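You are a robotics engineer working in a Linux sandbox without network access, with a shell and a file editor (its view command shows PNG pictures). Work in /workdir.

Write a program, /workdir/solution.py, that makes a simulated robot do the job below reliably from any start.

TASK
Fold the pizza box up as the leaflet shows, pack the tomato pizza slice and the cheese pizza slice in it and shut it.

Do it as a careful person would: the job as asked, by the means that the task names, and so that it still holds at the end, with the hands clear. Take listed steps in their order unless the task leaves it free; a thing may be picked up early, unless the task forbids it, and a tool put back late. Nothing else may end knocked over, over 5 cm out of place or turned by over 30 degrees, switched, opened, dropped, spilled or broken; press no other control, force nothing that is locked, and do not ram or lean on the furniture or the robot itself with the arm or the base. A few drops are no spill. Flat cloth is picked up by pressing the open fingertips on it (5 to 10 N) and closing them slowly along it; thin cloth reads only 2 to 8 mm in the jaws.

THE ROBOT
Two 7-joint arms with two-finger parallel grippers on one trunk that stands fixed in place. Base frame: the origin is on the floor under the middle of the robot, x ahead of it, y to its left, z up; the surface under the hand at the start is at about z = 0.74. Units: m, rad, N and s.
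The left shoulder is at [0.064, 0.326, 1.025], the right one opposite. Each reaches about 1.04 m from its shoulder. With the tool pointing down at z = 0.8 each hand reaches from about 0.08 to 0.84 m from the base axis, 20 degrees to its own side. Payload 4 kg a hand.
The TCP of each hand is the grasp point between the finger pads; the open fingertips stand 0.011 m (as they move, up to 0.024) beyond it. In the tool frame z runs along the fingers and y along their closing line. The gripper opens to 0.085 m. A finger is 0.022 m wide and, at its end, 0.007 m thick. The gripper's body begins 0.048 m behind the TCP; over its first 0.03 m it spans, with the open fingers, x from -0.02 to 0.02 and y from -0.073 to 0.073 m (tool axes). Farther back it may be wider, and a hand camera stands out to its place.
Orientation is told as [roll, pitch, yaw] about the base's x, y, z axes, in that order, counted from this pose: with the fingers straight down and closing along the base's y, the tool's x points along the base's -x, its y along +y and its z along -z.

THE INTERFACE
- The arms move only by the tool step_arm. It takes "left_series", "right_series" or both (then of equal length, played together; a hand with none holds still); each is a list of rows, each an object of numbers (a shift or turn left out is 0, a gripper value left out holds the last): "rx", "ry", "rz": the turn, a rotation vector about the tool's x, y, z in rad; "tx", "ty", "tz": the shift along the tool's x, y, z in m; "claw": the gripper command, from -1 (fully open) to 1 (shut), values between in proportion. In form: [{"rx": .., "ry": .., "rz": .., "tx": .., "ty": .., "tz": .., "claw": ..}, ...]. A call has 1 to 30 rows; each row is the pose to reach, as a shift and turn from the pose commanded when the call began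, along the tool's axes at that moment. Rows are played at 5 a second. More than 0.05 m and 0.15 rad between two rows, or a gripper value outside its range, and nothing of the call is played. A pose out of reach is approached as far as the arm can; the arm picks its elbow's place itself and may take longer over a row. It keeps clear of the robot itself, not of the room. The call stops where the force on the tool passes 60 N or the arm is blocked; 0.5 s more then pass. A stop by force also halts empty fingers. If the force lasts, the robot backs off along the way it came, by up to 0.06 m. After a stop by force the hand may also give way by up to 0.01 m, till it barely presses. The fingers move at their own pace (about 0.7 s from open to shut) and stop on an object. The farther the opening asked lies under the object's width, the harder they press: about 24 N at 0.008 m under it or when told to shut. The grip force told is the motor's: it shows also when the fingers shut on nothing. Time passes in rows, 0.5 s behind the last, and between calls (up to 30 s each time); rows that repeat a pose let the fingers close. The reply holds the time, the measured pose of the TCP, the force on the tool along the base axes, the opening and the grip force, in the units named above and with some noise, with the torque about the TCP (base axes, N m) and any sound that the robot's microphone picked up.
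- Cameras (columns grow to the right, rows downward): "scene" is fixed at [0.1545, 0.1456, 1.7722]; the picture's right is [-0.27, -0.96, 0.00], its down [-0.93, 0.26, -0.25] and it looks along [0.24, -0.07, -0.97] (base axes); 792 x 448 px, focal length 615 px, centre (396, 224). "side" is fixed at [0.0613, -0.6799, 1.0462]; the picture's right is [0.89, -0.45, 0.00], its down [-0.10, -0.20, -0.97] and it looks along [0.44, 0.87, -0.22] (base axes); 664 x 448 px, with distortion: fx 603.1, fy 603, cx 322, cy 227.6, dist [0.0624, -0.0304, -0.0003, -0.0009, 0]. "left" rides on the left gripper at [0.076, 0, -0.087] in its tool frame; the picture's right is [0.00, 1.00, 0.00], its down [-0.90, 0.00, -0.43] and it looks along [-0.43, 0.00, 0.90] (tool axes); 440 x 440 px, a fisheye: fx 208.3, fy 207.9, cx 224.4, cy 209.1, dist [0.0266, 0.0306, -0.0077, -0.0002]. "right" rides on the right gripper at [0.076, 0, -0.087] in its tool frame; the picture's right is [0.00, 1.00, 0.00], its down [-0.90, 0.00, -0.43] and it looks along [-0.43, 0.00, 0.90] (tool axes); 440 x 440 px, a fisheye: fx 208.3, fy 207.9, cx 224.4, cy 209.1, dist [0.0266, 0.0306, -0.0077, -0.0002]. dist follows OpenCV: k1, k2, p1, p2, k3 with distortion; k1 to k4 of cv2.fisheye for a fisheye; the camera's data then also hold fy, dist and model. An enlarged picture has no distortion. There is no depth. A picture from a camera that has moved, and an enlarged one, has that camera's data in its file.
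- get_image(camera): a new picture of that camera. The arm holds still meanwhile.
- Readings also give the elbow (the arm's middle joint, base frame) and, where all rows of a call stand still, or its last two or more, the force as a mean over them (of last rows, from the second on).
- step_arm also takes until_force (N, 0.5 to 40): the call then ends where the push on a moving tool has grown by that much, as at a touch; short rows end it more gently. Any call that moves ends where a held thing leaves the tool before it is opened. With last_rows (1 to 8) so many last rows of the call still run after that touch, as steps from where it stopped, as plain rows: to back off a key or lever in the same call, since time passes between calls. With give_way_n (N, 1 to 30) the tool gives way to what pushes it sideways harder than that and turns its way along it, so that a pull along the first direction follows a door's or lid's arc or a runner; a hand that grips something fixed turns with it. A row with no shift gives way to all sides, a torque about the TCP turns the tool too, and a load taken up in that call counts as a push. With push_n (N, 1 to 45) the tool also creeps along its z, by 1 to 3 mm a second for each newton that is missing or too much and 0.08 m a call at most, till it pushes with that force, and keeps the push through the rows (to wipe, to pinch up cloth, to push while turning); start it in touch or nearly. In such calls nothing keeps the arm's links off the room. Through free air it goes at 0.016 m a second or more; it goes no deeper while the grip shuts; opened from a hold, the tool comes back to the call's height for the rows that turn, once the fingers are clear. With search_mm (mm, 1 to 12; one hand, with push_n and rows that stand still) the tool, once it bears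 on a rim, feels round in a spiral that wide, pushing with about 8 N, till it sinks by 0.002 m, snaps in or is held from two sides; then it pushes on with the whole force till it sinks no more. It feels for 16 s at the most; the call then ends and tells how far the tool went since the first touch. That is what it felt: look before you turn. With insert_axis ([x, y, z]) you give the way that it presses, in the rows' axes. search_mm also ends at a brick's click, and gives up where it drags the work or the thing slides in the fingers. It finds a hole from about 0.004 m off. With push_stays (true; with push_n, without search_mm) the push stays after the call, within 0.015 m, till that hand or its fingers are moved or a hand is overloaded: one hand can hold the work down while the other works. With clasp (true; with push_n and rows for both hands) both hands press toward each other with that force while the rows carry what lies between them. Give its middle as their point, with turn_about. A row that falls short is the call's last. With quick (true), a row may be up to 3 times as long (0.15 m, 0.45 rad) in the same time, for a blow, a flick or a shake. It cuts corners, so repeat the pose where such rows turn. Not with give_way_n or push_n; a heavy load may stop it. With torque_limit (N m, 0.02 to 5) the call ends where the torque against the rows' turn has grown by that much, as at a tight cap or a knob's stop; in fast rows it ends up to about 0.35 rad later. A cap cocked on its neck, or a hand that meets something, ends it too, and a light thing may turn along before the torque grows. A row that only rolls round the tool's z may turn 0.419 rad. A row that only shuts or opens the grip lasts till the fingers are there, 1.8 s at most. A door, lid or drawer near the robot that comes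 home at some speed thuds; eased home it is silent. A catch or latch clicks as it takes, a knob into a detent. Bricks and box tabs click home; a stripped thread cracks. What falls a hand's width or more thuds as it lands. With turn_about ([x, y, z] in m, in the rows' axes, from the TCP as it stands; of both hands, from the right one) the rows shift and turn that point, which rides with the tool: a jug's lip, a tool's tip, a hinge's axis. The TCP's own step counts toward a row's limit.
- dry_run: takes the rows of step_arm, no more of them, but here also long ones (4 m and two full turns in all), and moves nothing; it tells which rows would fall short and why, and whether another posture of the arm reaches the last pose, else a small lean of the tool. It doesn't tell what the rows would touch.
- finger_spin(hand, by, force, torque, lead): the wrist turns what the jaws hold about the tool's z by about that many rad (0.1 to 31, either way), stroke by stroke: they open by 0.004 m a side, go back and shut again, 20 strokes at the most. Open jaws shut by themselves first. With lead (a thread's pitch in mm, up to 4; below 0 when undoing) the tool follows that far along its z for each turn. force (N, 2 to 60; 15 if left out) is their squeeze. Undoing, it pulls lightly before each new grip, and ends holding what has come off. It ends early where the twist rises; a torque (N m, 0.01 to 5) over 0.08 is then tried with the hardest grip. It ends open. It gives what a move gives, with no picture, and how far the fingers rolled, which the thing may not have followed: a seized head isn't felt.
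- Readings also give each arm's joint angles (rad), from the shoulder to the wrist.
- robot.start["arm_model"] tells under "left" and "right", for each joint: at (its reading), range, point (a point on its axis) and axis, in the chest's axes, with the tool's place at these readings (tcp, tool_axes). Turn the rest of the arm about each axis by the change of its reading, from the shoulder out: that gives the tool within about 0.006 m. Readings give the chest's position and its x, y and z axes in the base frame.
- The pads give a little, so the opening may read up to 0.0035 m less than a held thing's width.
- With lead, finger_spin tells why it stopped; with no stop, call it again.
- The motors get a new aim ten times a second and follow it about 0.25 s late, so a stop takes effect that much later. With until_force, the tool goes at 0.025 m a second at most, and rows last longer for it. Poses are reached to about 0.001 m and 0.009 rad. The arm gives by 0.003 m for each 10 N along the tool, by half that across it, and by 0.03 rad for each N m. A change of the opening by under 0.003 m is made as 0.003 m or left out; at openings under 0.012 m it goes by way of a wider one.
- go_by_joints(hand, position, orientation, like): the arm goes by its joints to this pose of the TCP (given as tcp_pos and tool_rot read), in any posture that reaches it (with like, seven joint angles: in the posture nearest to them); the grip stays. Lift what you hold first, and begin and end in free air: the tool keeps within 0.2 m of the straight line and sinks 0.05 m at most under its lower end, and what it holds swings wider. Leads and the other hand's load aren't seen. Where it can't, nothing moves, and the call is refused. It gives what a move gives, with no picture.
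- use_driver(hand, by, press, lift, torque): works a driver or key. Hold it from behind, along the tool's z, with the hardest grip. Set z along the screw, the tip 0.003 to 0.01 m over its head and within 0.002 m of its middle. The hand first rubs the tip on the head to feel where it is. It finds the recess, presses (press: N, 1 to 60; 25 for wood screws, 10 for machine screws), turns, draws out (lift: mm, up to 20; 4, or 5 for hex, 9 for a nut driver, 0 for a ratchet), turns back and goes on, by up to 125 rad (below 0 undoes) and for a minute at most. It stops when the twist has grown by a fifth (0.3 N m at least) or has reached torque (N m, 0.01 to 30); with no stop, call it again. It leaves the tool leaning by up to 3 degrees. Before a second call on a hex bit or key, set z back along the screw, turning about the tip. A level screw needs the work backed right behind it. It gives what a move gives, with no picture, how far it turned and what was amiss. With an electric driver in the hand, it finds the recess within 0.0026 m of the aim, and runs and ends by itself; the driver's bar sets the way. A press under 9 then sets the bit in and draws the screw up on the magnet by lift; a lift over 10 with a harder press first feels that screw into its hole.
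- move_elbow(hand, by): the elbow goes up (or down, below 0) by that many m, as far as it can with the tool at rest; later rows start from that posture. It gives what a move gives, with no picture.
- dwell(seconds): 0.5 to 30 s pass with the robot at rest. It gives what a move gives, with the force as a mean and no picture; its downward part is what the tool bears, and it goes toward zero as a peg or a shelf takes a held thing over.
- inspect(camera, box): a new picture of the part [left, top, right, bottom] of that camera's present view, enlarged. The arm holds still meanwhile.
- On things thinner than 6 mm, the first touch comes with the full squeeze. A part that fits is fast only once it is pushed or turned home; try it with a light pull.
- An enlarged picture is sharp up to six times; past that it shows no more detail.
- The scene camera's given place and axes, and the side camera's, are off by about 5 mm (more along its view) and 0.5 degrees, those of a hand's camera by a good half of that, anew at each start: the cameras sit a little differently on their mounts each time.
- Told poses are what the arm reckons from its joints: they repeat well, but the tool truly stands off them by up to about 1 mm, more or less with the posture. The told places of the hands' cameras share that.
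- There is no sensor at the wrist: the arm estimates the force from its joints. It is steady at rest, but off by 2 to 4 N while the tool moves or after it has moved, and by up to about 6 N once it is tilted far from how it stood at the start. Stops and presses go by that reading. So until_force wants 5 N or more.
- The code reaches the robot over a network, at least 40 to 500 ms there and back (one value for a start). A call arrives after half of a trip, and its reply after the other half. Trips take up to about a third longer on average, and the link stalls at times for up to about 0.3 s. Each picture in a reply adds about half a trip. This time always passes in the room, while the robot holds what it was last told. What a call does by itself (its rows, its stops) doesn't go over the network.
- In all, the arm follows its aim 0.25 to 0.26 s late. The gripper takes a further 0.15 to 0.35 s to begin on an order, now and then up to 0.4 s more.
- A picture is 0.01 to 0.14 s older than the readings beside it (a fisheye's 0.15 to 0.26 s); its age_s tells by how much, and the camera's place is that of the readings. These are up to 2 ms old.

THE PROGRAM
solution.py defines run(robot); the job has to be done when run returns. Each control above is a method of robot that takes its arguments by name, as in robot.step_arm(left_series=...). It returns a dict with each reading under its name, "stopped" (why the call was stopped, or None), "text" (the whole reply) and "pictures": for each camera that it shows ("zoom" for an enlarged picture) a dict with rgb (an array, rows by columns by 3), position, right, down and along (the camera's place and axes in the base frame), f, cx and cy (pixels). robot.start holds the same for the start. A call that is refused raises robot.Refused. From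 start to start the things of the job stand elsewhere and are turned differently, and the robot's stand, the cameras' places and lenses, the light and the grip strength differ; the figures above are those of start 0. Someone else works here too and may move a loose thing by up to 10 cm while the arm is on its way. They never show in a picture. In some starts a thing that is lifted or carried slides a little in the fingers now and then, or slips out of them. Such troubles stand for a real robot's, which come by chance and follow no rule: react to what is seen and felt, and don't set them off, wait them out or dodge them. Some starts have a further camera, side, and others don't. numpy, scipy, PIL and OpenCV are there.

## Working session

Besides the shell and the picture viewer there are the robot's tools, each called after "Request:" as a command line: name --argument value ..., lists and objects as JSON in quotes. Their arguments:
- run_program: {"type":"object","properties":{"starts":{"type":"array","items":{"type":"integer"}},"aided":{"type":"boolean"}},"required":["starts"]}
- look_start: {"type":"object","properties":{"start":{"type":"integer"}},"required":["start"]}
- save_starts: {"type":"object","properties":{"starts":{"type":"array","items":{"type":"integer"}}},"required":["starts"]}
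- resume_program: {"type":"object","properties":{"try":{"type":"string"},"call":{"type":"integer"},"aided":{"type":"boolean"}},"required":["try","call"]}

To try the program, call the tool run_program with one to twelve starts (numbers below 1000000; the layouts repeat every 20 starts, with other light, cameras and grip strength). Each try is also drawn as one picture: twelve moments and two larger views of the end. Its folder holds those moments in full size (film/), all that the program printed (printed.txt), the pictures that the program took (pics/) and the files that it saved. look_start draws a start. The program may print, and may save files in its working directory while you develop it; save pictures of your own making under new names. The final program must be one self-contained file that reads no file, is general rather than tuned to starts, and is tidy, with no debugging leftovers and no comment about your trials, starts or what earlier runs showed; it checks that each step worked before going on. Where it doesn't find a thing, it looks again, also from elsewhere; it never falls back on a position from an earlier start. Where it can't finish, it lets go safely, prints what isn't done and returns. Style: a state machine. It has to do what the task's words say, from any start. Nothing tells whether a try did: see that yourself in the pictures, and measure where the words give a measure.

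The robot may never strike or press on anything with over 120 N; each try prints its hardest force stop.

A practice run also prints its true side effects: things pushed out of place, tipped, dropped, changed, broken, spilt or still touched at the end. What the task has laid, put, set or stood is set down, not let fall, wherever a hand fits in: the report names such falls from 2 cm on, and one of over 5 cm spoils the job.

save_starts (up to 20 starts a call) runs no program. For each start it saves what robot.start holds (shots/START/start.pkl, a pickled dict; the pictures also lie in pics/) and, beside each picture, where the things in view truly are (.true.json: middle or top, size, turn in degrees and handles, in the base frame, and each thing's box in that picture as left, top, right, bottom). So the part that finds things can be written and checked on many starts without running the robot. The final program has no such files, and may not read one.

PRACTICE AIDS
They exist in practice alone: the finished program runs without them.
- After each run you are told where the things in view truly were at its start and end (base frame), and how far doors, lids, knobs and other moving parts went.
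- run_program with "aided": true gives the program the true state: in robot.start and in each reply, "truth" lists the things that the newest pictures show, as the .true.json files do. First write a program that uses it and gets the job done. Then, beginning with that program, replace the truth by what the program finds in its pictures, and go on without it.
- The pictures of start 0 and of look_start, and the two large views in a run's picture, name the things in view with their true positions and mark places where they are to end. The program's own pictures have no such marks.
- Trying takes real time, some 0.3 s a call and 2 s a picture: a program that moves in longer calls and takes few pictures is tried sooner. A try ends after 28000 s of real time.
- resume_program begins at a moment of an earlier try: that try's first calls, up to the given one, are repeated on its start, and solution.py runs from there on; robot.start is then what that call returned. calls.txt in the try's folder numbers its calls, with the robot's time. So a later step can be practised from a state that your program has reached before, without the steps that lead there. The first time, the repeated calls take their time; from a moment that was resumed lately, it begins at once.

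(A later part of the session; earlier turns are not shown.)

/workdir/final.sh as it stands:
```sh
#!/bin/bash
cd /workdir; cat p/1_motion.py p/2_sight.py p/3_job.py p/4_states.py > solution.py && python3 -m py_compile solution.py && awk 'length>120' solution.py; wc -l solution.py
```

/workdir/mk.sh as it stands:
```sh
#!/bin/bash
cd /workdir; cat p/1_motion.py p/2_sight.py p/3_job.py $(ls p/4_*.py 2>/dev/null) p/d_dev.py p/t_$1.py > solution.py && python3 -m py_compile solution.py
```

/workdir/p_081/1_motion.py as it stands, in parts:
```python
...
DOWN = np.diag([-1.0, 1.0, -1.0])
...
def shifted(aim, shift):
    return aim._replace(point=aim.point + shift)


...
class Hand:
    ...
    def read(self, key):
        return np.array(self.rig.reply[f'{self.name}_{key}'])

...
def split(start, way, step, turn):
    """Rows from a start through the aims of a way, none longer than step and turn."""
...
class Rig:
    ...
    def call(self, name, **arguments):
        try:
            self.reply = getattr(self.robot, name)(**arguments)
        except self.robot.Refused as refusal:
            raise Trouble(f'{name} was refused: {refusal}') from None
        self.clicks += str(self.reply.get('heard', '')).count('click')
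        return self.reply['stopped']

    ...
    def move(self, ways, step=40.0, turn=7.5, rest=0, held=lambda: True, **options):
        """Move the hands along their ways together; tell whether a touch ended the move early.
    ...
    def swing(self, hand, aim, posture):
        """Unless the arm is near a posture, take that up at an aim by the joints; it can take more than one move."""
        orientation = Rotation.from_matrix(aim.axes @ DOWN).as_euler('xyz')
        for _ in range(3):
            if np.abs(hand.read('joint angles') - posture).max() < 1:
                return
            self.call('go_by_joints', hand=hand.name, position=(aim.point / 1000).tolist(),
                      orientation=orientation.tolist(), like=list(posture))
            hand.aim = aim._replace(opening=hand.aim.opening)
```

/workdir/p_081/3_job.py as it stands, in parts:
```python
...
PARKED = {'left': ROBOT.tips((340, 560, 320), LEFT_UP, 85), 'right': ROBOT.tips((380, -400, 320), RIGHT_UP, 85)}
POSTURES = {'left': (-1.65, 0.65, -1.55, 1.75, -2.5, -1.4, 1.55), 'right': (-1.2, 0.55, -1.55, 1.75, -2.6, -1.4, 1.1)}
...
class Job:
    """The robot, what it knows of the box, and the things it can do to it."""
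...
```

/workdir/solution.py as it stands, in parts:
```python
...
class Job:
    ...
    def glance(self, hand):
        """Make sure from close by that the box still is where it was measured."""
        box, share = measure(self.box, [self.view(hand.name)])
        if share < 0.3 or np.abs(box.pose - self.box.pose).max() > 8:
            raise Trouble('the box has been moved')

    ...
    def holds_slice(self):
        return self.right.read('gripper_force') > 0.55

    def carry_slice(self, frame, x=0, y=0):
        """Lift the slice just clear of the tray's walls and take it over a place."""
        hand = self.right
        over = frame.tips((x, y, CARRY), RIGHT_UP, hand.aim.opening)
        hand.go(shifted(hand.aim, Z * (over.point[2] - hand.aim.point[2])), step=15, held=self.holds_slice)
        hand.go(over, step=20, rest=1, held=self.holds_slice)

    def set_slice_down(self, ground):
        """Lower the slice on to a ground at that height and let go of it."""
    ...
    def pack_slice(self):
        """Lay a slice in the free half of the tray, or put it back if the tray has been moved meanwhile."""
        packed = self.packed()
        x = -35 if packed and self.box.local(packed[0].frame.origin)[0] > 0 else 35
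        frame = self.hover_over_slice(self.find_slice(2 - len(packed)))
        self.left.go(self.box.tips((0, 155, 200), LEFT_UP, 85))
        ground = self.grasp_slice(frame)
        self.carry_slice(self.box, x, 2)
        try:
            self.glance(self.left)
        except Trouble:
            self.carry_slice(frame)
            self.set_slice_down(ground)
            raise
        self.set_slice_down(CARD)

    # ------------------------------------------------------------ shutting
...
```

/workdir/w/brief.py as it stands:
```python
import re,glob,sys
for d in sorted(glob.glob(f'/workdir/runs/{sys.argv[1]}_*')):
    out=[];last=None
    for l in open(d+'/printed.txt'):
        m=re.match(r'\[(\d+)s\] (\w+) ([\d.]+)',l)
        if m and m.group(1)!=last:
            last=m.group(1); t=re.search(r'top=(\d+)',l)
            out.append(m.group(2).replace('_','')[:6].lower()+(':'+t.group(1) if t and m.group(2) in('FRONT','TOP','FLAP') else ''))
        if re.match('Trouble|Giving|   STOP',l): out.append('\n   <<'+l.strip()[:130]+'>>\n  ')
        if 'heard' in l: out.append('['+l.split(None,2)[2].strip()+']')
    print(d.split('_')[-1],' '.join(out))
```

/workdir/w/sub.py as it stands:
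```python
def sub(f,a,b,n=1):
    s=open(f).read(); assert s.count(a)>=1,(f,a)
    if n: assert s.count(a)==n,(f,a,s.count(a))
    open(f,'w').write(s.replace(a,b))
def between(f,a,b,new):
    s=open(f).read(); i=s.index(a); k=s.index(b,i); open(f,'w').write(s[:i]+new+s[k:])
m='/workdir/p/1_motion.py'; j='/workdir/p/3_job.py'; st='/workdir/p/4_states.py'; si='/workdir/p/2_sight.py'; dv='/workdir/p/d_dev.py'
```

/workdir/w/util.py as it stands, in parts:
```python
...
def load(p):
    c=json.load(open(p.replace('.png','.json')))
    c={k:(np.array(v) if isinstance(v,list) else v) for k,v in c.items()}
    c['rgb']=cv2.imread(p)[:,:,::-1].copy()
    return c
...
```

View /workdir/runs/082_start204/film.png

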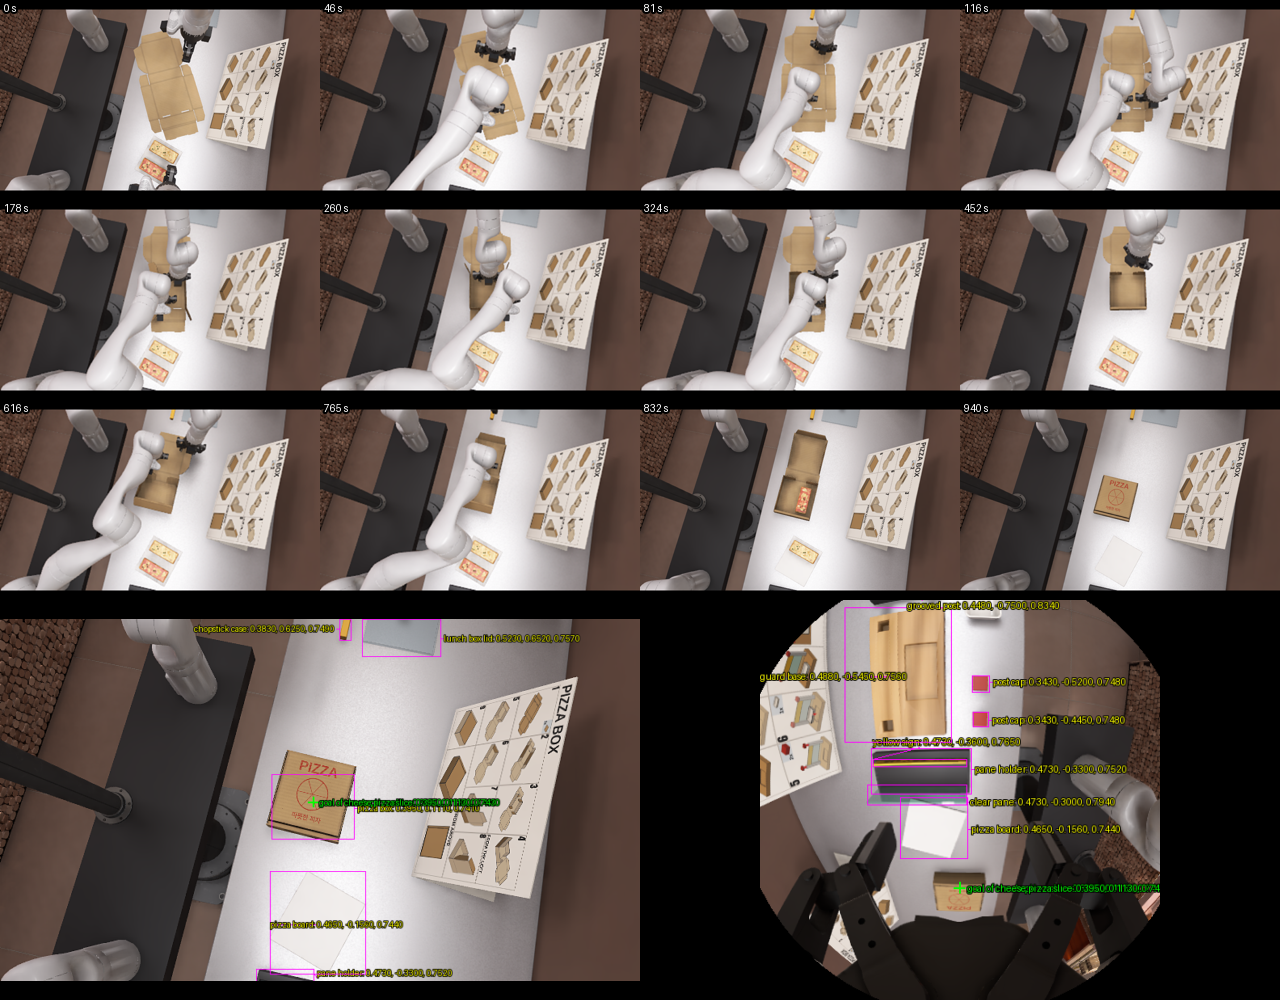

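```bash
cd /workdir; python3 - <<'E'
import re,glob,numpy as np
P=np.array([(-1.65, 0.65, -1.55, 1.75, -2.5, -1.4, 1.55),(-1.2, 0.55, -1.55, 1.75, -2.6, -1.4, 1.1)])
for d in sorted(glob.glob('runs/081*')):
    out=[]
    for l in open(d+'/moves.txt'):
        w=l.split()
        if w[2].startswith('park'):
            q=re.findall(r'\[[^\]]*\]',l.split(' Q ')[1]); a=np.array(eval(q[0])); b=np.array(eval(q[2]))
            s=f'{w[1]} {np.abs(a-P[0]).max():.2f}/{np.abs(b-P[1]).max():.2f}'
            if not out or out[-1][:-9]!=s[:-9]: out.append(s)
            else: out[-1]=s
    print(d[-3:],*out, b)
E
cat > p/t_b.py <<'E'

def run(robot):
    job = Job(robot); JOB[0] = job
    for h in job.rig.hands: print(h.read('joint angles').round(2).tolist(), h.read('elbow'), h.point)
    for h in job.rig.hands:
        for k in range(2):
            try: job.rig.swing(h, PARKED[h.name], POSTURES[h.name])
            except Trouble as t: print(h.name, t)
    for h in job.rig.hands: print(h.read('joint angles').round(2).tolist(), h.read('elbow'), h.point)
    try: job.rig.swing(job.right, shifted(PARKED['right'], Z * 30), POSTURES['right'])
    except Trouble as t: print(t)
E
./mk.sh b
```

```text
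125 FIND 0.16/0.15 PLACE 0.27/0.47 PACK 0.33/0.17 SHUT 0.26/0.17 [-1.33  0.54 -1.72  1.7  -2.61 -1.54  1.13]
142 FIND 0.16/0.15 PLACE 0.19/0.24 PACK 0.19/0.22 SHUT 0.41/0.16 [-1.34  0.52 -1.71  1.7  -2.62 -1.52  1.15]
145 FIND 0.16/0.14 PLACE 0.29/0.22 PACK 0.32/0.21 SHUT 0.24/0.20 [-1.32  0.57 -1.75  1.7  -2.58 -1.56  1.09]
153 FIND 0.15/0.15 PLACE 0.18/0.44 PACK 0.22/0.28 SHUT 0.77/0.59 [-1.09  0.11 -0.96  1.71 -3.05 -1.37  1.68]
156 FIND 0.17/0.15 PLACE 0.24/0.25 PACK 0.31/0.16 SHUT 0.18/0.50 [-1.25  0.17 -1.19  1.71 -2.98 -1.37  1.6 ]
158 FIND 0.16/0.15 PLACE 0.27/0.25 PACK 0.28/0.27 SHUT 0.14/0.35 [-1.23  0.74 -1.9   1.7  -2.44 -1.7   0.89]
```

Request:
resume_program --try "082_start204" --call 423

```text
start 204: the program ran to its end; ended at 950 s after 1 calls; force stops 0; side effects: none; picture: runs/083_start204/film.png
truly, at the start (base frame, m): pizza box middle [0.462, 0.139, 0.741], turned 27.0 degrees; tomato pizza slice middle [0.452, -0.198, 0.757], turned 72.0 degrees; pizza box inside top [0.461, 0.14, 0.743], turned 27.0 degrees; cheese pizza slice middle [0.478, -0.114, 0.757], turned 72.0 degrees; clear pane middle [0.473, -0.3, 0.794], turned 0.0 degrees; pizza box right back ear middle [0.506, 0.284, 0.741], turned to 0.0 degrees (shut 90.0, open 0.0); pizza board middle [0.465, -0.156, 0.744], turned -18.0 degrees; pizza box back wall middle [0.412, 0.237, 0.741], turned to -0.0 degrees (shut 90.0, open 0.0); yellow sign middle [0.473, -0.36, 0.765], turned 0.0 degrees; pane holder middle [0.473, -0.33, 0.752], turned 0.0 degrees; pizza box right side middle [0.556, 0.186, 0.741], turned to 0.0 degrees (shut 90.0, open 0.0); pizza box right lid wing middle [0.448, 0.377, 0.741], turned to 0.0 degrees (shut 90.0, open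 0.0); pizza box lid middle [0.364, 0.331, 0.741], turned to -0.0 degrees (shut 90.0, open 0.0); pizza box left back ear middle [0.318, 0.189, 0.741], turned to 0.0 degrees (shut 90.0, open 0.0); leaflet middle [0.766, 0.185, 0.873], turned -95.0 degrees; pizza box left side middle [0.368, 0.091, 0.741], turned to 0.0 degrees (shut 90.0, open 0.0)
truly, at the end (base frame, m): pizza box middle [0.395, 0.111, 0.741], turned -2.0 degrees; tomato pizza slice middle [0.429, 0.11, 0.752], turned 178.0 degrees; pizza box inside top [0.395, 0.113, 0.743], turned -2.0 degrees; cheese pizza slice middle [0.359, 0.115, 0.752], turned 178.0 degrees; clear pane middle [0.473, -0.3, 0.794], turned 0.0 degrees; yellow sign middle [0.473, -0.36, 0.765], turned 0.0 degrees; post cap middle [0.343, -0.445, 0.748], turned -90.0 degrees; chopstick case middle [0.383, 0.625, 0.749], turned -90.0 degrees; pane holder middle [0.473, -0.33, 0.752], turned 0.0 degrees; post cap middle [0.343, -0.52, 0.748], turned -90.0 degrees; guard base middle [0.488, -0.545, 0.756], turned -90.0 degrees; lunch box lid middle [0.523, 0.652, 0.757], turned -90.0 degrees; pizza board middle [0.465, -0.156, 0.744], turned -18.0 degrees; grooved post middle [0.448, -0.75, 0.834], turned -90.0 degrees
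truly, parts that move: pizza box right back ear turns from 90 (shut) to 0 (open) degrees: 0 at the start, -46.7 to 149.7 on the way, 89.4 at the end; pizza box back wall turns from 90 (shut) to 0 (open) degrees: -0 at the start, -1.5 to 90.5 on the way, 87.4 at the end; pizza box right side turns from 90 (shut) to 0 (open) degrees: 0 at the start, 0 to 151.3 on the way, 90.2 at the end; pizza box right lid wing turns from 90 (shut) to 0 (open) degrees: 0 at the start, 0 to 164.9 on the way, 98.7 at the end; pizza box lid turns from 90 (shut) to 0 (open) degrees: -0 at the start, -1.3 to 92.7 on the way, 92.7 at the end; pizza box left back ear turns from 90 (shut) to 0 (open) degrees: 0 at the start, -53.1 to 147.2 on the way, 89.4 at the end; pizza box left side turns from 90 (shut) to 0 (open) degrees: 0 at the start, 0 to 153 on the way, 90.2 at the end; pizza box lid flap turns from 90 (shut) to 0 (open) degrees: 0 at the start, 0 to 113.8 on the way, 86.9 at the end
[-1.68, 0.49, -1.5, 1.61, -2.66, -1.5, 1.72] [0.  0.5 1.4] [ 339.7  560.2 1070.6]
[0.58, 0.04, 0.86, 1.75, -0.04, 1.37, -1.3] [ 0.1 -0.3  1.4] [ 379.8 -400.6 1071. ]
   STOP swing  right [-1.347, 0.501, -1.689, 1.705, -2.642, -1.506, 1.182]
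[-1.68, 0.49, -1.5, 1.61, -2.66, -1.5, 1.72] [0.  0.5 1.4] [ 339.6  560.2 1070.7]
[-1.35, 0.5, -1.69, 1.7, -2.64, -1.51, 1.18] [ 0.1 -0.5  1.4] [ 380.4 -399.8 1071.3]
```

```bash
cd /workdir; python3 - <<'E'
import numpy as np
def L(d):
    r=[l.split() for l in open(f'runs/{d}/calls.txt')]
    t=np.array([float(x[1]) for x in r]); return np.diff(t),[x[3][:4] for x in r[1:]],t
a,na,ta=L('082_start204'); b,nb,tb=L('082_start209')
a=a[:-2];na=na[:-2]
b=b[:-1];nb=nb[:-1]
print(len(a),len(b))
print(' '.join(f'{len(a)-i+2}:{a[-i]:.1f}/{b[-i]:.1f}' for i in range(70,0,-1) if na[-i]=='step'))
E
ls runs/082_start204/pics | tail -8; python3 -c "
import pickle
s=pickle.load(open('/workdir/shots/100/start.pkl','rb'));print(s['arm_model']['right']['range'])"
```

```text
422 418
354:1.7/1.6 355:4.4/3.4 357:1.9/1.8 358:1.9/1.8 359:2.3/2.0 360:1.7/1.5 361:1.5/1.6 362:1.5/1.4 365:2.1/2.7 366:2.9/2.8 367:1.1/1.0 369:3.9/2.5 370:1.5/1.4 372:1.6/1.5 374:2.5/2.5 375:1.6/1.5 376:2.1/2.0 377:2.4/2.7 378:1.4/1.1 379:0.9/1.2 380:1.7/1.6 381:1.7/1.6 382:2.1/1.3 383:1.7/0.9 384:3.7/1.6 386:1.9/0.1 387:1.9/1.8 388:2.1/1.8 389:1.7/2.0 390:1.5/1.6 391:1.5/1.4 394:2.5/0.2 395:1.4/2.3 397:1.9/0.1 398:1.6/1.8 399:1.3/0.8 400:6.7/1.3 401:3.1/6.6 402:1.4/3.0 403:0.9/1.3 404:2.1/1.3 405:2.3/2.2 406:3.1/3.0 407:1.3/1.3 408:1.3/1.1 409:1.3/1.2 410:1.3/1.3 411:1.5/1.4 412:2.1/2.0 413:1.8/1.7 414:1.6/1.5 415:2.5/2.5 417:2.3/2.2 418:1.3/1.2 419:2.1/2.0 422:2.2/2.2 423:3.0/3.1
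440_right.json
440_right.png
444_right.json
444_right.png
469_left.json
469_left.png
470_right.json
470_right.png
[[-3.05433, 3.05433], [-2.19911, 2.19911], [-3.05433, 3.05433], [0.03491, 2.53073], [-3.05433, 3.05433], [-2.04204, 2.04204], [-3.05433, 3.05433]]
```

```bash
cd /workdir; python3 - <<'E'
import re,glob,numpy as np
R=np.array([[-3.05433, 3.05433], [-2.19911, 2.19911], [-3.05433, 3.05433], [0.03491, 2.53073], [-3.05433, 3.05433], [-2.04204, 2.04204], [-3.05433, 3.05433]])
from collections import defaultdict
S=defaultdict(list)
for d in sorted(glob.glob('runs/081*')):
    for l in open(d+'/moves.txt'):
        w=l.split()
        q=re.findall(r'\[[^\]]*\]',l.split(' Q ')[1]); a=np.array(eval(q[0])); b=np.array(eval(q[2]))
        if w[2].startswith('rise') and w[1]=='FIND': continue
        S[w[1]].append(np.r_[a,b])
for k,v in S.items():
    v=np.array(v); s=k.ljust(11)
    for h in (v[:,:7],v[:,7:]):
        mg=np.minimum(h-R[:,0],R[:,1]-h).min(0)
        s+=f' | q6max {h[:,5].max():5.2f} margin j{mg.argmin()+1} {mg.min():.2f} q2min {h[:,1].min():5.2f}'
    print(s)
E
```

```text
FIND        | q6max -1.09 margin j5 0.28 q2min  0.47 | q6max -1.26 margin j5 0.30 q2min  0.50
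PLACE       | q6max -0.72 margin j4 0.30 q2min  0.42 | q6max -0.99 margin j5 -0.01 q2min  0.10
FAR_SIDE    | q6max -0.96 margin j6 0.44 q2min  0.61 | q6max -0.96 margin j5 0.44 q2min  0.76
NEAR_SIDE   | q6max -0.79 margin j4 0.53 q2min  0.60 | q6max -0.84 margin j5 0.45 q2min  0.70
FRONT_EARS  | q6max -0.73 margin j4 0.42 q2min  0.56 | q6max -0.76 margin j6 0.41 q2min  0.74
BACK_EARS   | q6max -0.50 margin j4 0.07 q2min  0.57 | q6max -0.98 margin j6 0.46 q2min  0.76
FRONT       | q6max -1.00 margin j6 0.32 q2min  0.55 | q6max -0.57 margin j5 0.20 q2min  0.45
TOP         | q6max -1.13 margin j5 0.48 q2min  0.55 | q6max -1.35 margin j5 0.22 q2min  0.31
BACK        | q6max -1.12 margin j2 0.09 q2min  0.50 | q6max -1.25 margin j5 0.10 q2min  0.20
FAR_WING    | q6max -0.91 margin j5 0.44 q2min  0.50 | q6max -0.88 margin j5 0.43 q2min  0.62
NEAR_WING   | q6max -0.68 margin j5 0.36 q2min  0.49 | q6max -0.88 margin j4 0.23 q2min  0.67
FLAP        | q6max -1.11 margin j6 0.31 q2min  0.50 | q6max -0.90 margin j5 0.51 q2min  0.67
PACK        | q6max -1.13 margin j5 0.28 q2min  0.37 | q6max -0.68 margin j5 0.26 q2min  0.35
SHUT        | q6max -0.61 margin j5 0.05 q2min  0.18 | q6max  0.20 margin j5 0.00 q2min  0.11
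```

```bash
cd /workdir; python3 - <<'E'
exec(open('/workdir/w/sub.py').read())
sub(m,'''        """Unless the arm is near a posture, take that up at an aim by the joints; it can take more than one move."""
        orientation = Rotation.from_matrix(aim.axes @ DOWN).as_euler('xyz')
        for _ in range(3):
            if np.abs(hand.read('joint angles') - posture).max() < 1:
                return
            self.call('go_by_joints', hand=hand.name, position=(aim.point / 1000).tolist(),
                      orientation=orientation.tolist(), like=list(posture))
            hand.aim = aim._replace(opening=hand.aim.opening)
''','''        """Unless the arm is near a posture, take that up at an aim by the joints; it can take several attempts."""
        orientation = Rotation.from_matrix(aim.axes @ DOWN).as_euler('xyz')
        for _ in range(5):
            if np.abs(hand.read('joint angles') - posture).max() < 1:
                return
            with suppress(Trouble):
                self.call('go_by_joints', hand=hand.name, position=(aim.point / 1000).tolist(),
                          orientation=orientation.tolist(), like=list(posture))
                hand.aim = aim._replace(opening=hand.aim.opening)
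''')
E
./mk.sh a; grep -h "lift " runs/081*/printed.txt | cut -c1-110
```

```text
   lift left 10.2/19N 6.7/12N box [-1.9  3.4] fS=19
   lift right 13.2/18N 10.1/14N box [-1.3  0.5] nS=18
   lift right 11.3/17N 8.1/14N box [0.2 1.6] in=12
   lift left 9.8/19N 6.0/11N box [-2.  14.6] bw=29 fW=19
   lift right 12.2/13N 11.6/13N box [ 0.6 11.7] nW=19
   lift left 12.9/20N 7.6/11N box [ 0.3 12.7] flap=21
   lift left 8.9/18N 5.3/8N box [-3.4  4.6] fS=18
   lift right 12.0/16N 9.9/13N box [0.7 0.9] nS=19
   lift right 11.1/18N 9.0/15N box [1.  1.4] in=11
   lift left 10.4/18N 5.8/10N box [-1.5 14.6] top=84 in=95 fW=19
   lift right 12.0/13N 11.9/13N box [ 0.4 12.6] top=84 in=95 nW=18
   lift left 13.1/20N 7.4/11N box [ 0.7 12.6] top=84 in=95 flap=21
   lift left 10.1/16N 6.2/9N box [-1.5  4. ] fS=20
   lift right 12.3/13N 10.7/12N box [0.  0.2] nS=18
   lift right 11.0/16N 8.8/14N box [0.6 0.6] in=10
   lift left 9.6/15N 5.8/8N box [-1.3 15.1] bw=30 fW=20 nS=90
   lift right 12.1/12N 11.6/13N box [ 0.7 12. ] nW=18
   lift left 12.1/22N 6.5/11N box [ 0.6 11.9] flap=22
   lift left 10.9/20N 6.5/10N box [-1.5  2.3] fS=19
   lift right 13.0/14N 11.8/14N box [-1.5 -0.7] nS=18
   lift right 11.9/16N 9.3/13N box [0.2 0.3] in=11
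   lift left 10.1/19N 6.5/11N box [-1.5 13.1] fW=19
   lift right 11.8/12N 11.8/14N box [-0.2 10.4] nW=17
   lift left 12.0/21N 6.9/12N box [-0.7 10.6] flap=20
   lift left 9.2/15N -0.3/-1N 6.0/10N 2.7/6N box [-2.   3.4] fS=28
   lift right 12.2/16N 9.6/11N box [-1.6  1.4] nS=18
   lift right 10.3/17N 8.7/16N box [-0.7  1.8] in=10
   lift left 9.2/14N 6.0/9N box [-1.7 14.5] bw=30 fW=18
   lift right 12.1/13N 11.6/12N box [-0.2 13.2] nS=91 nW=18
   lift left 11.6/20N 6.9/11N box [-0.8 12.4] flap=20
   lift left 8.8/15N 5.5/9N box [-3.6  4.4] fS=18
   lift right 13.3/14N 10.6/11N box [-1.2  0. ] nS=19
   lift right 11.6/14N 8.8/14N box [0.3 1.1] in=12
   lift left 9.9/16N 5.5/8N box [-2.2 14.8] fW=19
   lift right 12.8/12N 13.1/14N box [ 0.2 12.7] nS=90 nW=18
   lift left 12.4/23N 6.3/12N box [ 1.  12.7] flap=23 nS=90
```

Request:
run_program --starts '[201,202]' --aided true

```text
start 201: the program ran to its end; ended at 913 s after 412 calls; force stops 0; side effects: none; picture: runs/084_start201/film.png
truly, at the start (base frame, m): pizza box middle [0.409, 0.178, 0.741], turned 0.0 degrees; tomato pizza slice middle [0.425, -0.104, 0.757], turned 1.0 degrees; pizza box inside top [0.409, 0.18, 0.743], turned 0.0 degrees; cheese pizza slice middle [0.513, -0.103, 0.757], turned 1.0 degrees; pizza box right back ear middle [0.516, 0.288, 0.741], turned to 0.0 degrees (shut 90.0, open 0.0); pizza box right side middle [0.515, 0.177, 0.741], turned to 0.0 degrees (shut 90.0, open 0.0); pizza box back wall middle [0.41, 0.289, 0.741], turned to -0.0 degrees (shut 90.0, open 0.0); pizza box right lid wing middle [0.507, 0.397, 0.741], turned to 0.0 degrees (shut 90.0, open 0.0); clear pane middle [0.473, -0.25, 0.794], turned 0.0 degrees; pizza box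 lid middle [0.411, 0.395, 0.741], turned to -0.0 degrees (shut 90.0, open 0.0); pizza board middle [0.469, -0.103, 0.744], turned -89.0 degrees; pizza box right front ear middle [0.514, 0.065, 0.741], turned to -0.0 degrees (shut 90.0, open 0.0); leaflet middle [0.783, 0.156, 0.873], turned -104.0 degrees; pizza box inner wall middle [0.408, 0.013, 0.741], turned to 0.0 degrees (shut 90.0, open 0.0); pizza box left back ear middle [0.305, 0.289, 0.741], turned to 0.0 degrees (shut 90.0, open 0.0); pane holder middle [0.473, -0.28, 0.752], turned 0.0 degrees
truly, at the end (base frame, m): pizza box middle [0.387, 0.107, 0.741], turned -6.0 degrees; tomato pizza slice middle [0.421, 0.104, 0.752], turned -6.0 degrees; pizza box inside top [0.387, 0.108, 0.743], turned -6.0 degrees; cheese pizza slice middle [0.352, 0.112, 0.752], turned -6.0 degrees; post cap middle [0.343, -0.395, 0.748], turned -90.0 degrees; clear pane middle [0.473, -0.25, 0.794], turned 0.0 degrees; post cap middle [0.343, -0.47, 0.748], turned -90.0 degrees; yellow sign middle [0.473, -0.31, 0.765], turned 0.0 degrees; chopstick case middle [0.383, 0.675, 0.749], turned -90.0 degrees; guard base middle [0.488, -0.495, 0.756], turned -90.0 degrees; pane holder middle [0.473, -0.28, 0.752], turned 0.0 degrees; grooved post middle [0.448, -0.7, 0.834], turned -90.0 degrees; lunch box lid middle [0.523, 0.702, 0.757], turned -90.0 degrees; grooved post middle [0.538, -0.7, 0.834], turned -90.0 degrees; tasting dish middle [0.338, -0.665, 0.753], turned -90.0 degrees; pizza board middle [0.469, -0.103, 0.744], turned -89.0 degrees
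truly, parts that move: pizza box right back ear turns from 90 (shut) to 0 (open) degrees: 0 at the start, -36.9 to 147.1 on the way, 89.4 at the end; pizza box right side turns from 90 (shut) to 0 (open) degrees: 0 at the start, 0 to 148.8 on the way, 89.8 at the end; pizza box back wall turns from 90 (shut) to 0 (open) degrees: -0 at the start, -1.5 to 90.5 on the way, 87.5 at the end; pizza box right lid wing turns from 90 (shut) to 0 (open) degrees: 0 at the start, 0 to 162.7 on the way, 97.3 at the end; pizza box lid turns from 90 (shut) to 0 (open) degrees: -0 at the start, -1.2 to 93.5 on the way, 93.5 at the end; pizza box right front ear turns from 90 (shut) to 0 (open) degrees: -0 at the start, -36.9 to 146.4 on the way, 89.6 at the end; pizza box inner wall turns from 90 (shut) to 0 (open) degrees: 0 at the start, 0 to 109 on the way, 87.8 at the end; pizza box left back ear turns from 90 (shut) to 0 (open) degrees: 0 at the start, -41.2 to 146.2 on the way, 89.4 at the end
lap=66 fS=91 fFE=90 fBE=87 fW=97 nS=92 nFE=90 nBE=86 nW=98 | off  clicks 2
   loose [(array([ 423.5, -103.5]), 1, 0.88), (array([ 510.5, -103.5]), -2, 0.81)] [('t', [0.425, -0.104, 0.757], 1.0, 0), ('c', [0.513, -0.103, 0.757], 1.0, 0)]
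   loose [(array([ 424., -103.]), 1, 0.96), (array([ 512.5, -101.5]), 1, 0.91)] [('t', [0.425, -0.104, 0.757], 1.0, 0), ('c', [0.513, -0.103, 0.757], 1.0, 0)]
   loose [(array([ 424.5, -102.5]), 1, 0.95), (array([ 513. , -102.5]), 1, 0.72)] [('t', [0.425, -0.104, 0.757], 1.0, 0), ('c', [0.513, -0.103, 0.757], 1.0, 0)]
   grasp 8.0 46.300000000000004 2.3
   glance 0.84 [-0.1 -1.4  0. ] true-est [-0.1 -0.1  0.5]
[786s] PACK 0.82 at [387.  111.   -6.4] err [-0.  -0.  -0.4] | true fw=89 top=91 in=88 bw=28 lid=-1 flap=66 fS=90 fFE=90 fBE=87 fW=97 nS=91 nFE=90 nBE=86 nW=98 | off  clicks 2
[786s] PACK 0.82 at [386.9 110.   -6.4] err [-0.1 -1.  -0.4] | true base=1 fw=89 top=91 in=88 bw=28 lid=-1 flap=66 fS=91 fFE=90 fBE=87 fW=97 nS=92 nFE=90 nBE=86 nW=98 | off fw=4 clicks 2
   packed [(array([32.6,  5.2]), -5, 0.45)] [('t', array([34.2,  0.8, 12. ]), -6.0, 0), ('c', array([ 149. , -197.6,   17. ]), 1.0, 0)]
   loose [(array([ 510.5, -103.5]), -2, 0.81)] [('t', [0.421, 0.107, 0.752], -6.0, 0), ('c', [0.513, -0.103, 0.757], 1.0, 0)]
   loose [(array([ 512.5, -103. ]), 1, 0.95)] [('t', [0.421, 0.107, 0.752], -6.0, 0), ('c', [0.513, -0.103, 0.757], 1.0, 0)]
   loose [(array([ 513. , -102.5]), 1, 0.94)] [('t', [0.421, 0.107, 0.752], -6.0, 0), ('c', [0.513, -0.103, 0.757], 1.0, 0)]
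   grasp 8.0 46.800000000000004 1.8
   glance 0.84 [-0.1 -0.2 -0.1] true-est [0.1 1.  0.4]
[833s] PACK 0.83 at [386.9 111.3  -6.5] err [-0.1  0.3 -0.5] | true fw=89 top=91 in=88 bw=28 lid=-1 flap=66 fS=90 fFE=90 fBE=87 fW=97 nS=91 nFE=90 nBE=86 nW=98 | off  clicks 2
[833s] PACK 0.82 at [386.7 110.2  -6.5] err [-0.3 -0.8 -0.5] | true base=2 fw=89 top=91 in=88 bw=28 lid=-1 flap=66 fS=91 fFE=90 fBE=87 fW=97 nS=92 nFE=90 nBE=86 nW=98 | off fw=5 clicks 2
   packed [(array([-36.8,   4.9]), -5, 0.8), (array([32.8,  3.7]), -8, 0.54)] [('t', array([34.4, -0.5, 12. ]), -6.0, 0), ('c', array([-35.2,   0.7,  12. ]), -6.0, 0)]
   glance 0.69 [0.6 1.4 0.1] true-est [ 0.1 -0.3  0.5]
   press right depth 5.0 F [-2.4 -1.4 19.5] give [-0.2  2.5  8.6]
[895s] SHUT 1.00 at [387.1 106.8  -6.1] err [ 0.1 -0.2 -0.1] | true fw=89 top=91 in=88 bw=88 lid=94 flap=86 fS=90 fFE=90 fBE=89 fW=97 nS=91 nFE=90 nBE=89 nW=90 | off lid=-4 flap=4 fW=-7 clicks 2
The box is folded, packed and shut.

start 202: the program ran to its end; ended at 867 s after 435 calls; force stops 0; side effects: none; picture: runs/084_start202/film.png
truly, at the start (base frame, m): pizza box middle [0.502, 0.111, 0.741], turned -19.0 degrees; tomato pizza slice middle [0.402, -0.206, 0.757], turned 8.0 degrees; pizza box inside top [0.503, 0.112, 0.743], turned -19.0 degrees; cheese pizza slice middle [0.489, -0.194, 0.757], turned 8.0 degrees; pizza box back wall middle [0.538, 0.215, 0.741], turned to -0.0 degrees (shut 90.0, open 0.0); pizza box left back ear middle [0.438, 0.249, 0.741], turned to 0.0 degrees (shut 90.0, open 0.0); clear pane middle [0.523, -0.35, 0.794], turned 0.0 degrees; pizza box left side middle [0.402, 0.145, 0.741], turned to 0.0 degrees (shut 90.0, open 0.0); pizza box lid middle [0.573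, 0.315, 0.741], turned to -0.0 degrees (shut 90.0, open 0.0); pizza box right back ear middle [0.638, 0.181, 0.741], turned to 0.0 degrees (shut 90.0, open 0.0); pizza box left lid wing middle [0.483, 0.349, 0.741], turned to 0.0 degrees (shut 90.0, open 0.0); pizza board middle [0.446, -0.2, 0.744], turned -82.0 degrees; pizza box right side middle [0.602, 0.076, 0.741], turned to 0.0 degrees (shut 90.0, open 0.0); pizza box right lid wing middle [0.664, 0.287, 0.741], turned to 0.0 degrees (shut 90.0, open 0.0); pizza box front wall middle [0.466, 0.006, 0.741], turned to -0.0 degrees (shut 90.0, open 0.0); pane holder middle [0.523, -0.38, 0.752], turned 0.0 degrees
truly, at the end (base frame, m): pizza box middle [0.443, 0.096, 0.741], turned -4.0 degrees; tomato pizza slice middle [0.478, 0.094, 0.752], turned -4.0 degrees; pizza box inside top [0.443, 0.097, 0.743], turned -4.0 degrees; cheese pizza slice middle [0.409, 0.099, 0.752], turned -4.0 degrees; clear pane middle [0.523, -0.35, 0.794], turned 0.0 degrees; post cap middle [0.393, -0.495, 0.748], turned -90.0 degrees; chopstick case middle [0.433, 0.575, 0.749], turned -90.0 degrees; yellow sign middle [0.523, -0.41, 0.765], turned 0.0 degrees; pane holder middle [0.523, -0.38, 0.752], turned 0.0 degrees; post cap middle [0.393, -0.57, 0.748], turned -90.0 degrees; pizza board middle [0.446, -0.2, 0.744], turned -82.0 degrees; lunch box lid middle [0.573, 0.602, 0.757], turned -90.0 degrees; guard base middle [0.538, -0.595, 0.756], turned -90.0 degrees
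truly, parts that move: pizza box back wall turns from 90 (shut) to 0 (open) degrees: -0 at the start, -0.5 to 90.5 on the way, 90.3 at the end; pizza box left back ear turns from 90 (shut) to 0 (open) degrees: 0 at the start, -27.9 to 145.6 on the way, 89.8 at the end; pizza box left side turns from 90 (shut) to 0 (open) degrees: 0 at the start, 0 to 146.7 on the way, 89.2 at the end; pizza box lid turns from 90 (shut) to 0 (open) degrees: -0 at the start, -1.2 to 90.1 on the way, 90.1 at the end; pizza box right back ear turns from 90 (shut) to 0 (open) degrees: 0 at the start, -26.9 to 148.1 on the way, 89.8 at the end; pizza box left lid wing turns from 90 (shut) to 0 (open) degrees: 0 at the start, 0 to 162.5 on the way, 97.2 at the end; pizza box right side turns from 90 (shut) to 0 (open) degrees: 0 at the start, 0 to 145.8 on the way, 89.2 at the end; pizza box right lid wing turns from 90 (shut) to 0 (open) degrees: 0 at the start, 0 to 162.4 on the way, 97.1 at the end
ose [(array([ 489.5, -193.5]), 7, 0.83), (array([ 402.5, -205.5]), 7, 0.79)] [('t', [0.402, -0.206, 0.757], 8.0, 0), ('c', [0.489, -0.194, 0.757], 8.0, 0)]
   loose [(array([ 401.5, -205. ]), 7, 0.92), (array([ 488.5, -193. ]), 7, 0.86)] [('t', [0.402, -0.206, 0.757], 8.0, 0), ('c', [0.489, -0.194, 0.757], 8.0, 0)]
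   loose [(array([ 402. , -204.5]), 7, 0.94), (array([ 489., -194.]), 7, 0.72)] [('t', [0.402, -0.206, 0.757], 8.0, 0), ('c', [0.489, -0.194, 0.757], 8.0, 0)]
   grasp 8.0 46.9 2.4
   glance 0.83 [-0.1 -1.7  0.1] true-est [ 0.2 -1.   0.2]
[748s] PACK 0.83 at [442.9 100.1  -4.2] err [-0.1  1.1 -0.2] | true fw=90 top=82 in=97 bw=29 lid=-1 flap=64 fS=90 fFE=90 fBE=87 fW=97 nS=89 nFE=90 nBE=86 nW=97 | off top=8 in=-7 clicks 2
[748s] PACK 0.62 at [443.   97.9  -4. ] err [-0.  -1.1 -0. ] | true base=2 fw=90 top=82 in=97 bw=29 lid=-1 flap=64 fS=91 fFE=90 fBE=87 fW=97 nS=91 nFE=90 nBE=86 nW=97 | off fw=8 top=9 in=-7 bw=-24 flap=26 fW=-12 nW=-12 clicks 2
   packed [(array([34.3,  4. ]), -5, 0.43)] [('t', array([35.1,  0.4, 12. ]), -4.0, 0), ('c', array([  67.3, -290. ,   17. ]), 8.0, 0)]
   loose [(array([ 489.5, -193.5]), 7, 0.82)] [('t', [0.478, 0.098, 0.752], -4.0, 0), ('c', [0.489, -0.194, 0.757], 8.0, 0)]
   loose [(array([ 488.5, -193. ]), 7, 0.93)] [('t', [0.478, 0.098, 0.752], -4.0, 0), ('c', [0.489, -0.194, 0.757], 8.0, 0)]
   loose [(array([ 489. , -192.5]), 7, 0.93)] [('t', [0.478, 0.098, 0.752], -4.0, 0), ('c', [0.489, -0.194, 0.757], 8.0, 0)]
   grasp 8.0 46.9 1.7
   glance 0.80 [ 0.2 -1.8  0.1] true-est [ 0.1 -1.1  0.2]
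[795s] PACK 0.83 at [443.   99.9  -4.2] err [-0.   0.9 -0.2] | true fw=90 top=82 in=97 bw=29 lid=-1 flap=64 fS=90 fFE=90 fBE=87 fW=97 nS=89 nFE=90 nBE=86 nW=97 | off top=8 in=-7 clicks 2
[795s] PACK 0.62 at [442.9  97.8  -4. ] err [-0.1 -1.2  0. ] | true base=2 fw=90 top=82 in=97 bw=29 lid=-1 flap=64 fS=91 fFE=90 fBE=87 fW=97 nS=91 nFE=90 nBE=86 nW=97 | off fw=8 top=9 in=-7 bw=-24 flap=25 fW=-12 nW=-13 clicks 2
   packed [(array([-35.,   5.]), -5, 0.77), (array([34.3,  4. ]), -5, 0.52)] [('t', array([35.1,  0.6, 12. ]), -4.0, 0), ('c', array([-34.1,   0.6,  12. ]), -4.0, 0)]
   glance 0.61 [ 0.2  1.7 -0.3] true-est [ 0.  -0.9  0.2]
   press right depth 5.0 F [-3.5 -0.7 17.3] give [0.5 1.8 8.7]
[851s] SHUT 0.99 at [443.5  95.6  -4. ] err [ 0.5 -0.4  0. ] | true fw=90 top=82 in=98 bw=90 lid=90 flap=90 fS=90 fFE=90 fBE=90 fW=97 nS=91 nFE=90 nBE=90 nW=97 | off top=9 in=-8 fW=-7 nW=-7 clicks 2
The box is folded, packed and shut.
```

```bash
cd /workdir; python3 w/brief.py 084 | grep -v "swing\|^ *$"; grep -h "lift \|press " runs/084*/printed.txt | cut -c1-120; grep -h "FAR_SIDE\|PLACE" runs/084_start202/printed.txt | cut -c1-200
```

```text
start201 
   find place farsid nearsi fronte backea [click, click] front:94 top:95 place back farwin nearwi flap:91 pack pack shut
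start202 
   find place farsid nearsi fronte backea [click, click] front:81 top:86 place back 
   <<Trouble while folding the lid's far wing: the edge of a panel did not come off the table>>
   farwin farwin nearwi flap:82 pack pack shut
   press left depth 5.3 F [-3.1  1.  12.1] give [0.6 0.3 4.9]
   press right depth 6.7 F [-2.6 -4.  12.3] give [0.4 0.3 6.9]
   press right depth 18.2 F [ -4.5 -10.2  29.9] give [ 0.3  0.4 18.2]
   lift left 9.5/16N 5.4/10N box [-1.3  2.7] fS=18
   press left depth 13.2 F [-5.7  3.6 29.9] give [ 0.  -0.2 12.8]
   lift right 11.0/14N 10.2/13N box [-0.5  0.1] nS=18
   press left depth 10.7 F [-1.2  2.5 22.9] give [0.7 0.4 9.3]
   press right depth 14.3 F [-3.1 -5.6 21.9] give [ 1.6  0.2 13.7]
   press left depth 14.5 F [-4.3  5.  33.4] give [ 0.4 -0.6 14.1]
   lift right 10.6/18N 9.0/19N box [0.3 1.4] in=9
   press right depth 16.5 F [ -3.2 -10.2  26.4] give [-0.3 -0.1 19.3]
   lift left 9.1/17N 5.7/10N box [-2.5 14.1] fW=17
   press left depth 10.0 F [-5.6  0.6 31.6] give [-0.4 -1.1 12.6]
   lift right 10.2/10N 11.2/11N box [ 0.4 12.3] nW=17
   press right depth 16.5 F [ -6.  -12.1  26.3] give [-0.2  0.5 19.1]
   lift left 11.7/22N 5.8/12N box [ 0.  12.3] flap=22
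   press right depth 5.0 F [-2.4 -1.4 19.5] give [-0.2  2.5  8.6]
   press left depth 6.8 F [-3.   1.4 12.8] give [-0.1  0.   6.8]
   press right depth 7.5 F [-3.2 -2.8 12.1] give [0.3 0.  7.2]
   press right depth 18.0 F [-5.6 -8.2 29.3] give [ 0.9  0.4 17.5]
   lift left 9.0/17N 5.2/9N box [-2.6  3. ] fS=18
   press left depth 14.5 F [-5.9  4.5 28.6] give [ 0.6  0.5 14.1]
   lift right 13.2/14N 9.9/12N box [ 0.1 -0.3] nS=19
   press left depth 12.3 F [-3.   4.2 22.6] give [ 0.9  0.2 11.5]
   press right depth 11.4 F [-1.4 -6.5 19.6] give [ 1.  -0.2 10.4]
   press left depth 15.1 F [-6.6  5.4 31. ] give [ 0.5 -0.1 14.7]
   lift right 11.5/18N 9.1/16N box [0.6 1.5] in=11
   press right depth 18.5 F [ -4.7 -11.4  26.5] give [ 0.6  0.6 20.3]
   lift left 9.8/17N 0.0/-0N 7.8/13N 1.7/5N 4.4/8N 0.8/4N box [-2.7 14.7] top=82 in=97 fW=31
   press right depth 18.4 F [-3.5 -8.6 25.9] give [ 0.1  0.8 20.5]
   press left depth 10.3 F [-7.2  1.9 29.1] give [-0.4  0.  12.8]
   lift right 12.7/15N 11.4/13N box [-0.1 11.5] top=82 nW=18
   press right depth 20.0 F [-5.5 -9.6 27. ] give [-0.3  0.7 22. ]
   lift left 12.3/19N 6.9/11N box [-0.5 11.4] in=97 flap=20
   press right depth 5.0 F [-3.5 -0.7 17.3] give [0.5 1.8 8.7]
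[88s] PLACE 0.94 at [482.  114.5 -11. ] err [-0.  -0.5 -0. ] | true  | off  clicks 0
[139s] FAR_SIDE 0.94 at [480.  117.3 -10.6] err [-0.  -0.7  0.4] | true fS=87 fFE=-12 fBE=-12 | off  clicks 0
[459s] PLACE 1.00 at [445.   95.7  -4.1] err [ 0.  -0.3 -0.1] | true fw=89 top=85 in=94 fS=89 fFE=90 fBE=88 nS=89 nFE=90 nBE=86 | off top=5 in=-4 clicks 2
```

```bash
cd /workdir; grep -h "^Trouble\|^Giving" runs/0[5-9]*/printed.txt | sed 's/[0-9.]\+/N/g' | cut -c1-140 | sort | uniq -c | sort -rn; grep -l "has been moved\|no longer where" runs/*/printed.txt; ./final.sh; cp -r p p_085
```

```text
     16 Trouble while folding up the back wall: the left hand fell short of its pose
     11 Trouble while sliding the box to where there is room: the left hand fell short of its pose
      6 Trouble while rolling the front wall over and locking it: stopped in row N (right hand): the force on the tool passed its limit at N N (the 
      4 Trouble while rolling the front wall over and locking it: the edge of a panel did not come off the table
      4 Giving up: folding up the back wall did not work in N triesN Not done: folding up the back wall; folding the lid's far wing; folding the lid
      2 Trouble while sliding the box to where there is room: the box has been moved
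      2 Trouble while packing the two slices: the load has slipped out of the fingers
      2 Trouble while folding up the far side wall: stopped in row N (right hand): the force on the tool passed its limit at N N (the readings are f
      2 Trouble while folding the lid's far wing: the edge of a panel did not come off the table
      2 Giving up: rolling the front wall over and locking it did not work in N triesN Not done: rolling the front wall over and locking it; sliding
      1 Trouble while sliding the box to where there is room: stopped in row N (left hand): the force on the tool passed its limit at N N (the readi
      1 Trouble while folding up the far side wall: the edge of a panel did not come off the table
      1 Giving up: sliding the box to where there is room did not work in N triesN Not done: sliding the box to where there is room; folding up the 
      1 Giving up: rolling the front wall over and locking it did not work in N triesN Not done: rolling the front wall over and locking it; pressin
      1 Giving up: go_by_joints was refused: it found no way there; nothing movedN Not done: N
      1 Giving up: folding the lid's far wing did not work in N triesN Not done: folding the lid's far wing; folding the lid's near wing; folding th
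runs/051_start32/printed.txt
runs/051_start34/printed.txt
1290 solution.py
```

```bash
cd /workdir; for f in $(grep -l "^Giving" runs/0[5-9]*/printed.txt); do echo $f $(grep -h "^Giving" $f | cut -c1-90); done; grep -B3 -A3 "has been moved" runs/051_start32/printed.txt | cut -c1-220;  grep -B3 -A3 "has been moved" runs/051_start34/printed.txt | cut -c1-220
```

```text
runs/051_start27/printed.txt Giving up: rolling the front wall over and locking it did not work in 4 tries. Not done: r
runs/051_start28/printed.txt Giving up: folding up the back wall did not work in 4 tries. Not done: folding up the back
runs/051_start29/printed.txt Giving up: folding up the back wall did not work in 4 tries. Not done: folding up the back
runs/051_start32/printed.txt Giving up: folding up the back wall did not work in 4 tries. Not done: folding up the back
runs/051_start33/printed.txt Giving up: folding up the back wall did not work in 4 tries. Not done: folding up the back
runs/051_start34/printed.txt Giving up: rolling the front wall over and locking it did not work in 4 tries. Not done: r
runs/073_start122/printed.txt Giving up: rolling the front wall over and locking it did not work in 4 tries. Not done: r
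runs/073_start125/printed.txt Giving up: folding the lid's far wing did not work in 4 tries. Not done: folding the lid's
runs/079_start125/printed.txt Giving up: sliding the box to where there is room did not work in 9 tries. Not done: slidi
runs/082_start204/printed.txt Giving up: go_by_joints was refused: it found no way there; nothing moved. Not done: .
   glance 0.57 [0.4 0.3 0.1] true-est [-0.6  1.2  0.3]
   press left depth 4.3 F [-1.3 -0.1 11. ] give [ 0.9 -0.4  3.7]
   glance 0.25 [-1.2  1.9 -0.2] true-est [-0.6  1.2  0.3]
Trouble while sliding the box to where there is room: the box has been moved
[541s] PLACE 0.70 at [452.5  84.8   3.9] err [ 0.5 -1.2 -0.1] | true fw=51 top=31 in=72 fS=72 fFE=83 fBE=88 nS=90 nFE=88 nBE=87 | off top=49 in=17 clicks 0
   best [470. 135.  -2.] 7.3 now 47.6
   glance 0.53 [ 0.2  1.  -0. ] true-est [-0.5  1.2  0.1]
   glance 0.55 [-0.3  0.  -0.1] true-est [-1.4  1.4  0.1]
   press left depth 4.8 F [-2.4  0.2 12.4] give [ 0.5 -0.1  4.6]
   glance 0.30 [-1.4  1.  -0.2] true-est [-1.4  1.4  0.1]
Trouble while sliding the box to where there is room: the box has been moved
[522s] PLACE 0.76 at [405.8  64.9  -3.3] err [ 0.8 -2.1 -0.3] | true fw=51 top=31 in=73 fS=72 fFE=83 fBE=87 nS=90 nFE=88 nBE=88 | off top=53 in=17 clicks 0
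   best [415. 110. -10.] 4.5 now 14.1
   glance 0.54 [ 0.2  0.5 -0. ] true-est [-0.8  2.1  0.3]
```

```bash
cd /workdir; python3 - <<'E'
exec(open('/workdir/w/sub.py').read())
sub(j,'''        self.carry_slice(self.box, x, 2)
        try:
            self.glance(self.left)
        except Trouble:
            self.carry_slice(frame)
            self.set_slice_down(ground)
            raise
''','''        try:
            self.carry_slice(self.box, x, 2)
            self.glance(self.left)
        except Trouble:
            if self.holds_slice():
                self.carry_slice(frame)
                self.set_slice_down(ground)
            raise
''')
sub(j,'''"""Lay a slice in the free half of the tray, or put it back if the tray has been moved meanwhile."""''','''"""Lay a slice in the free half of the tray, or put it back if the way is blocked or the tray has been moved."""''')
E
./final.sh; rm -rf p_085; cp -r p p_085; md5sum solution.py; python3 - <<'E'
import ast,re
src=open('/workdir/solution.py').read(); t=ast.parse(src)
names=[n.name for n in ast.walk(t) if isinstance(n,(ast.FunctionDef,ast.ClassDef))]+[x.id for n in t.body if isinstance(n,ast.Assign) for g in n.targets for x in ast.walk(g) if isinstance(x,ast.Name)]+[a.asname or a.name for n in t.body if isinstance(n,(ast.Import,ast.ImportFrom)) for a in n.names]
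print('used once:',[n for n in set(names) if len(re.findall(r'\b'+n+r'\b',src))<2])
E
```

```text
1291 solution.py
fbd39de4e567f0faec1ea9180040860e  solution.py
used once: ['run']
```

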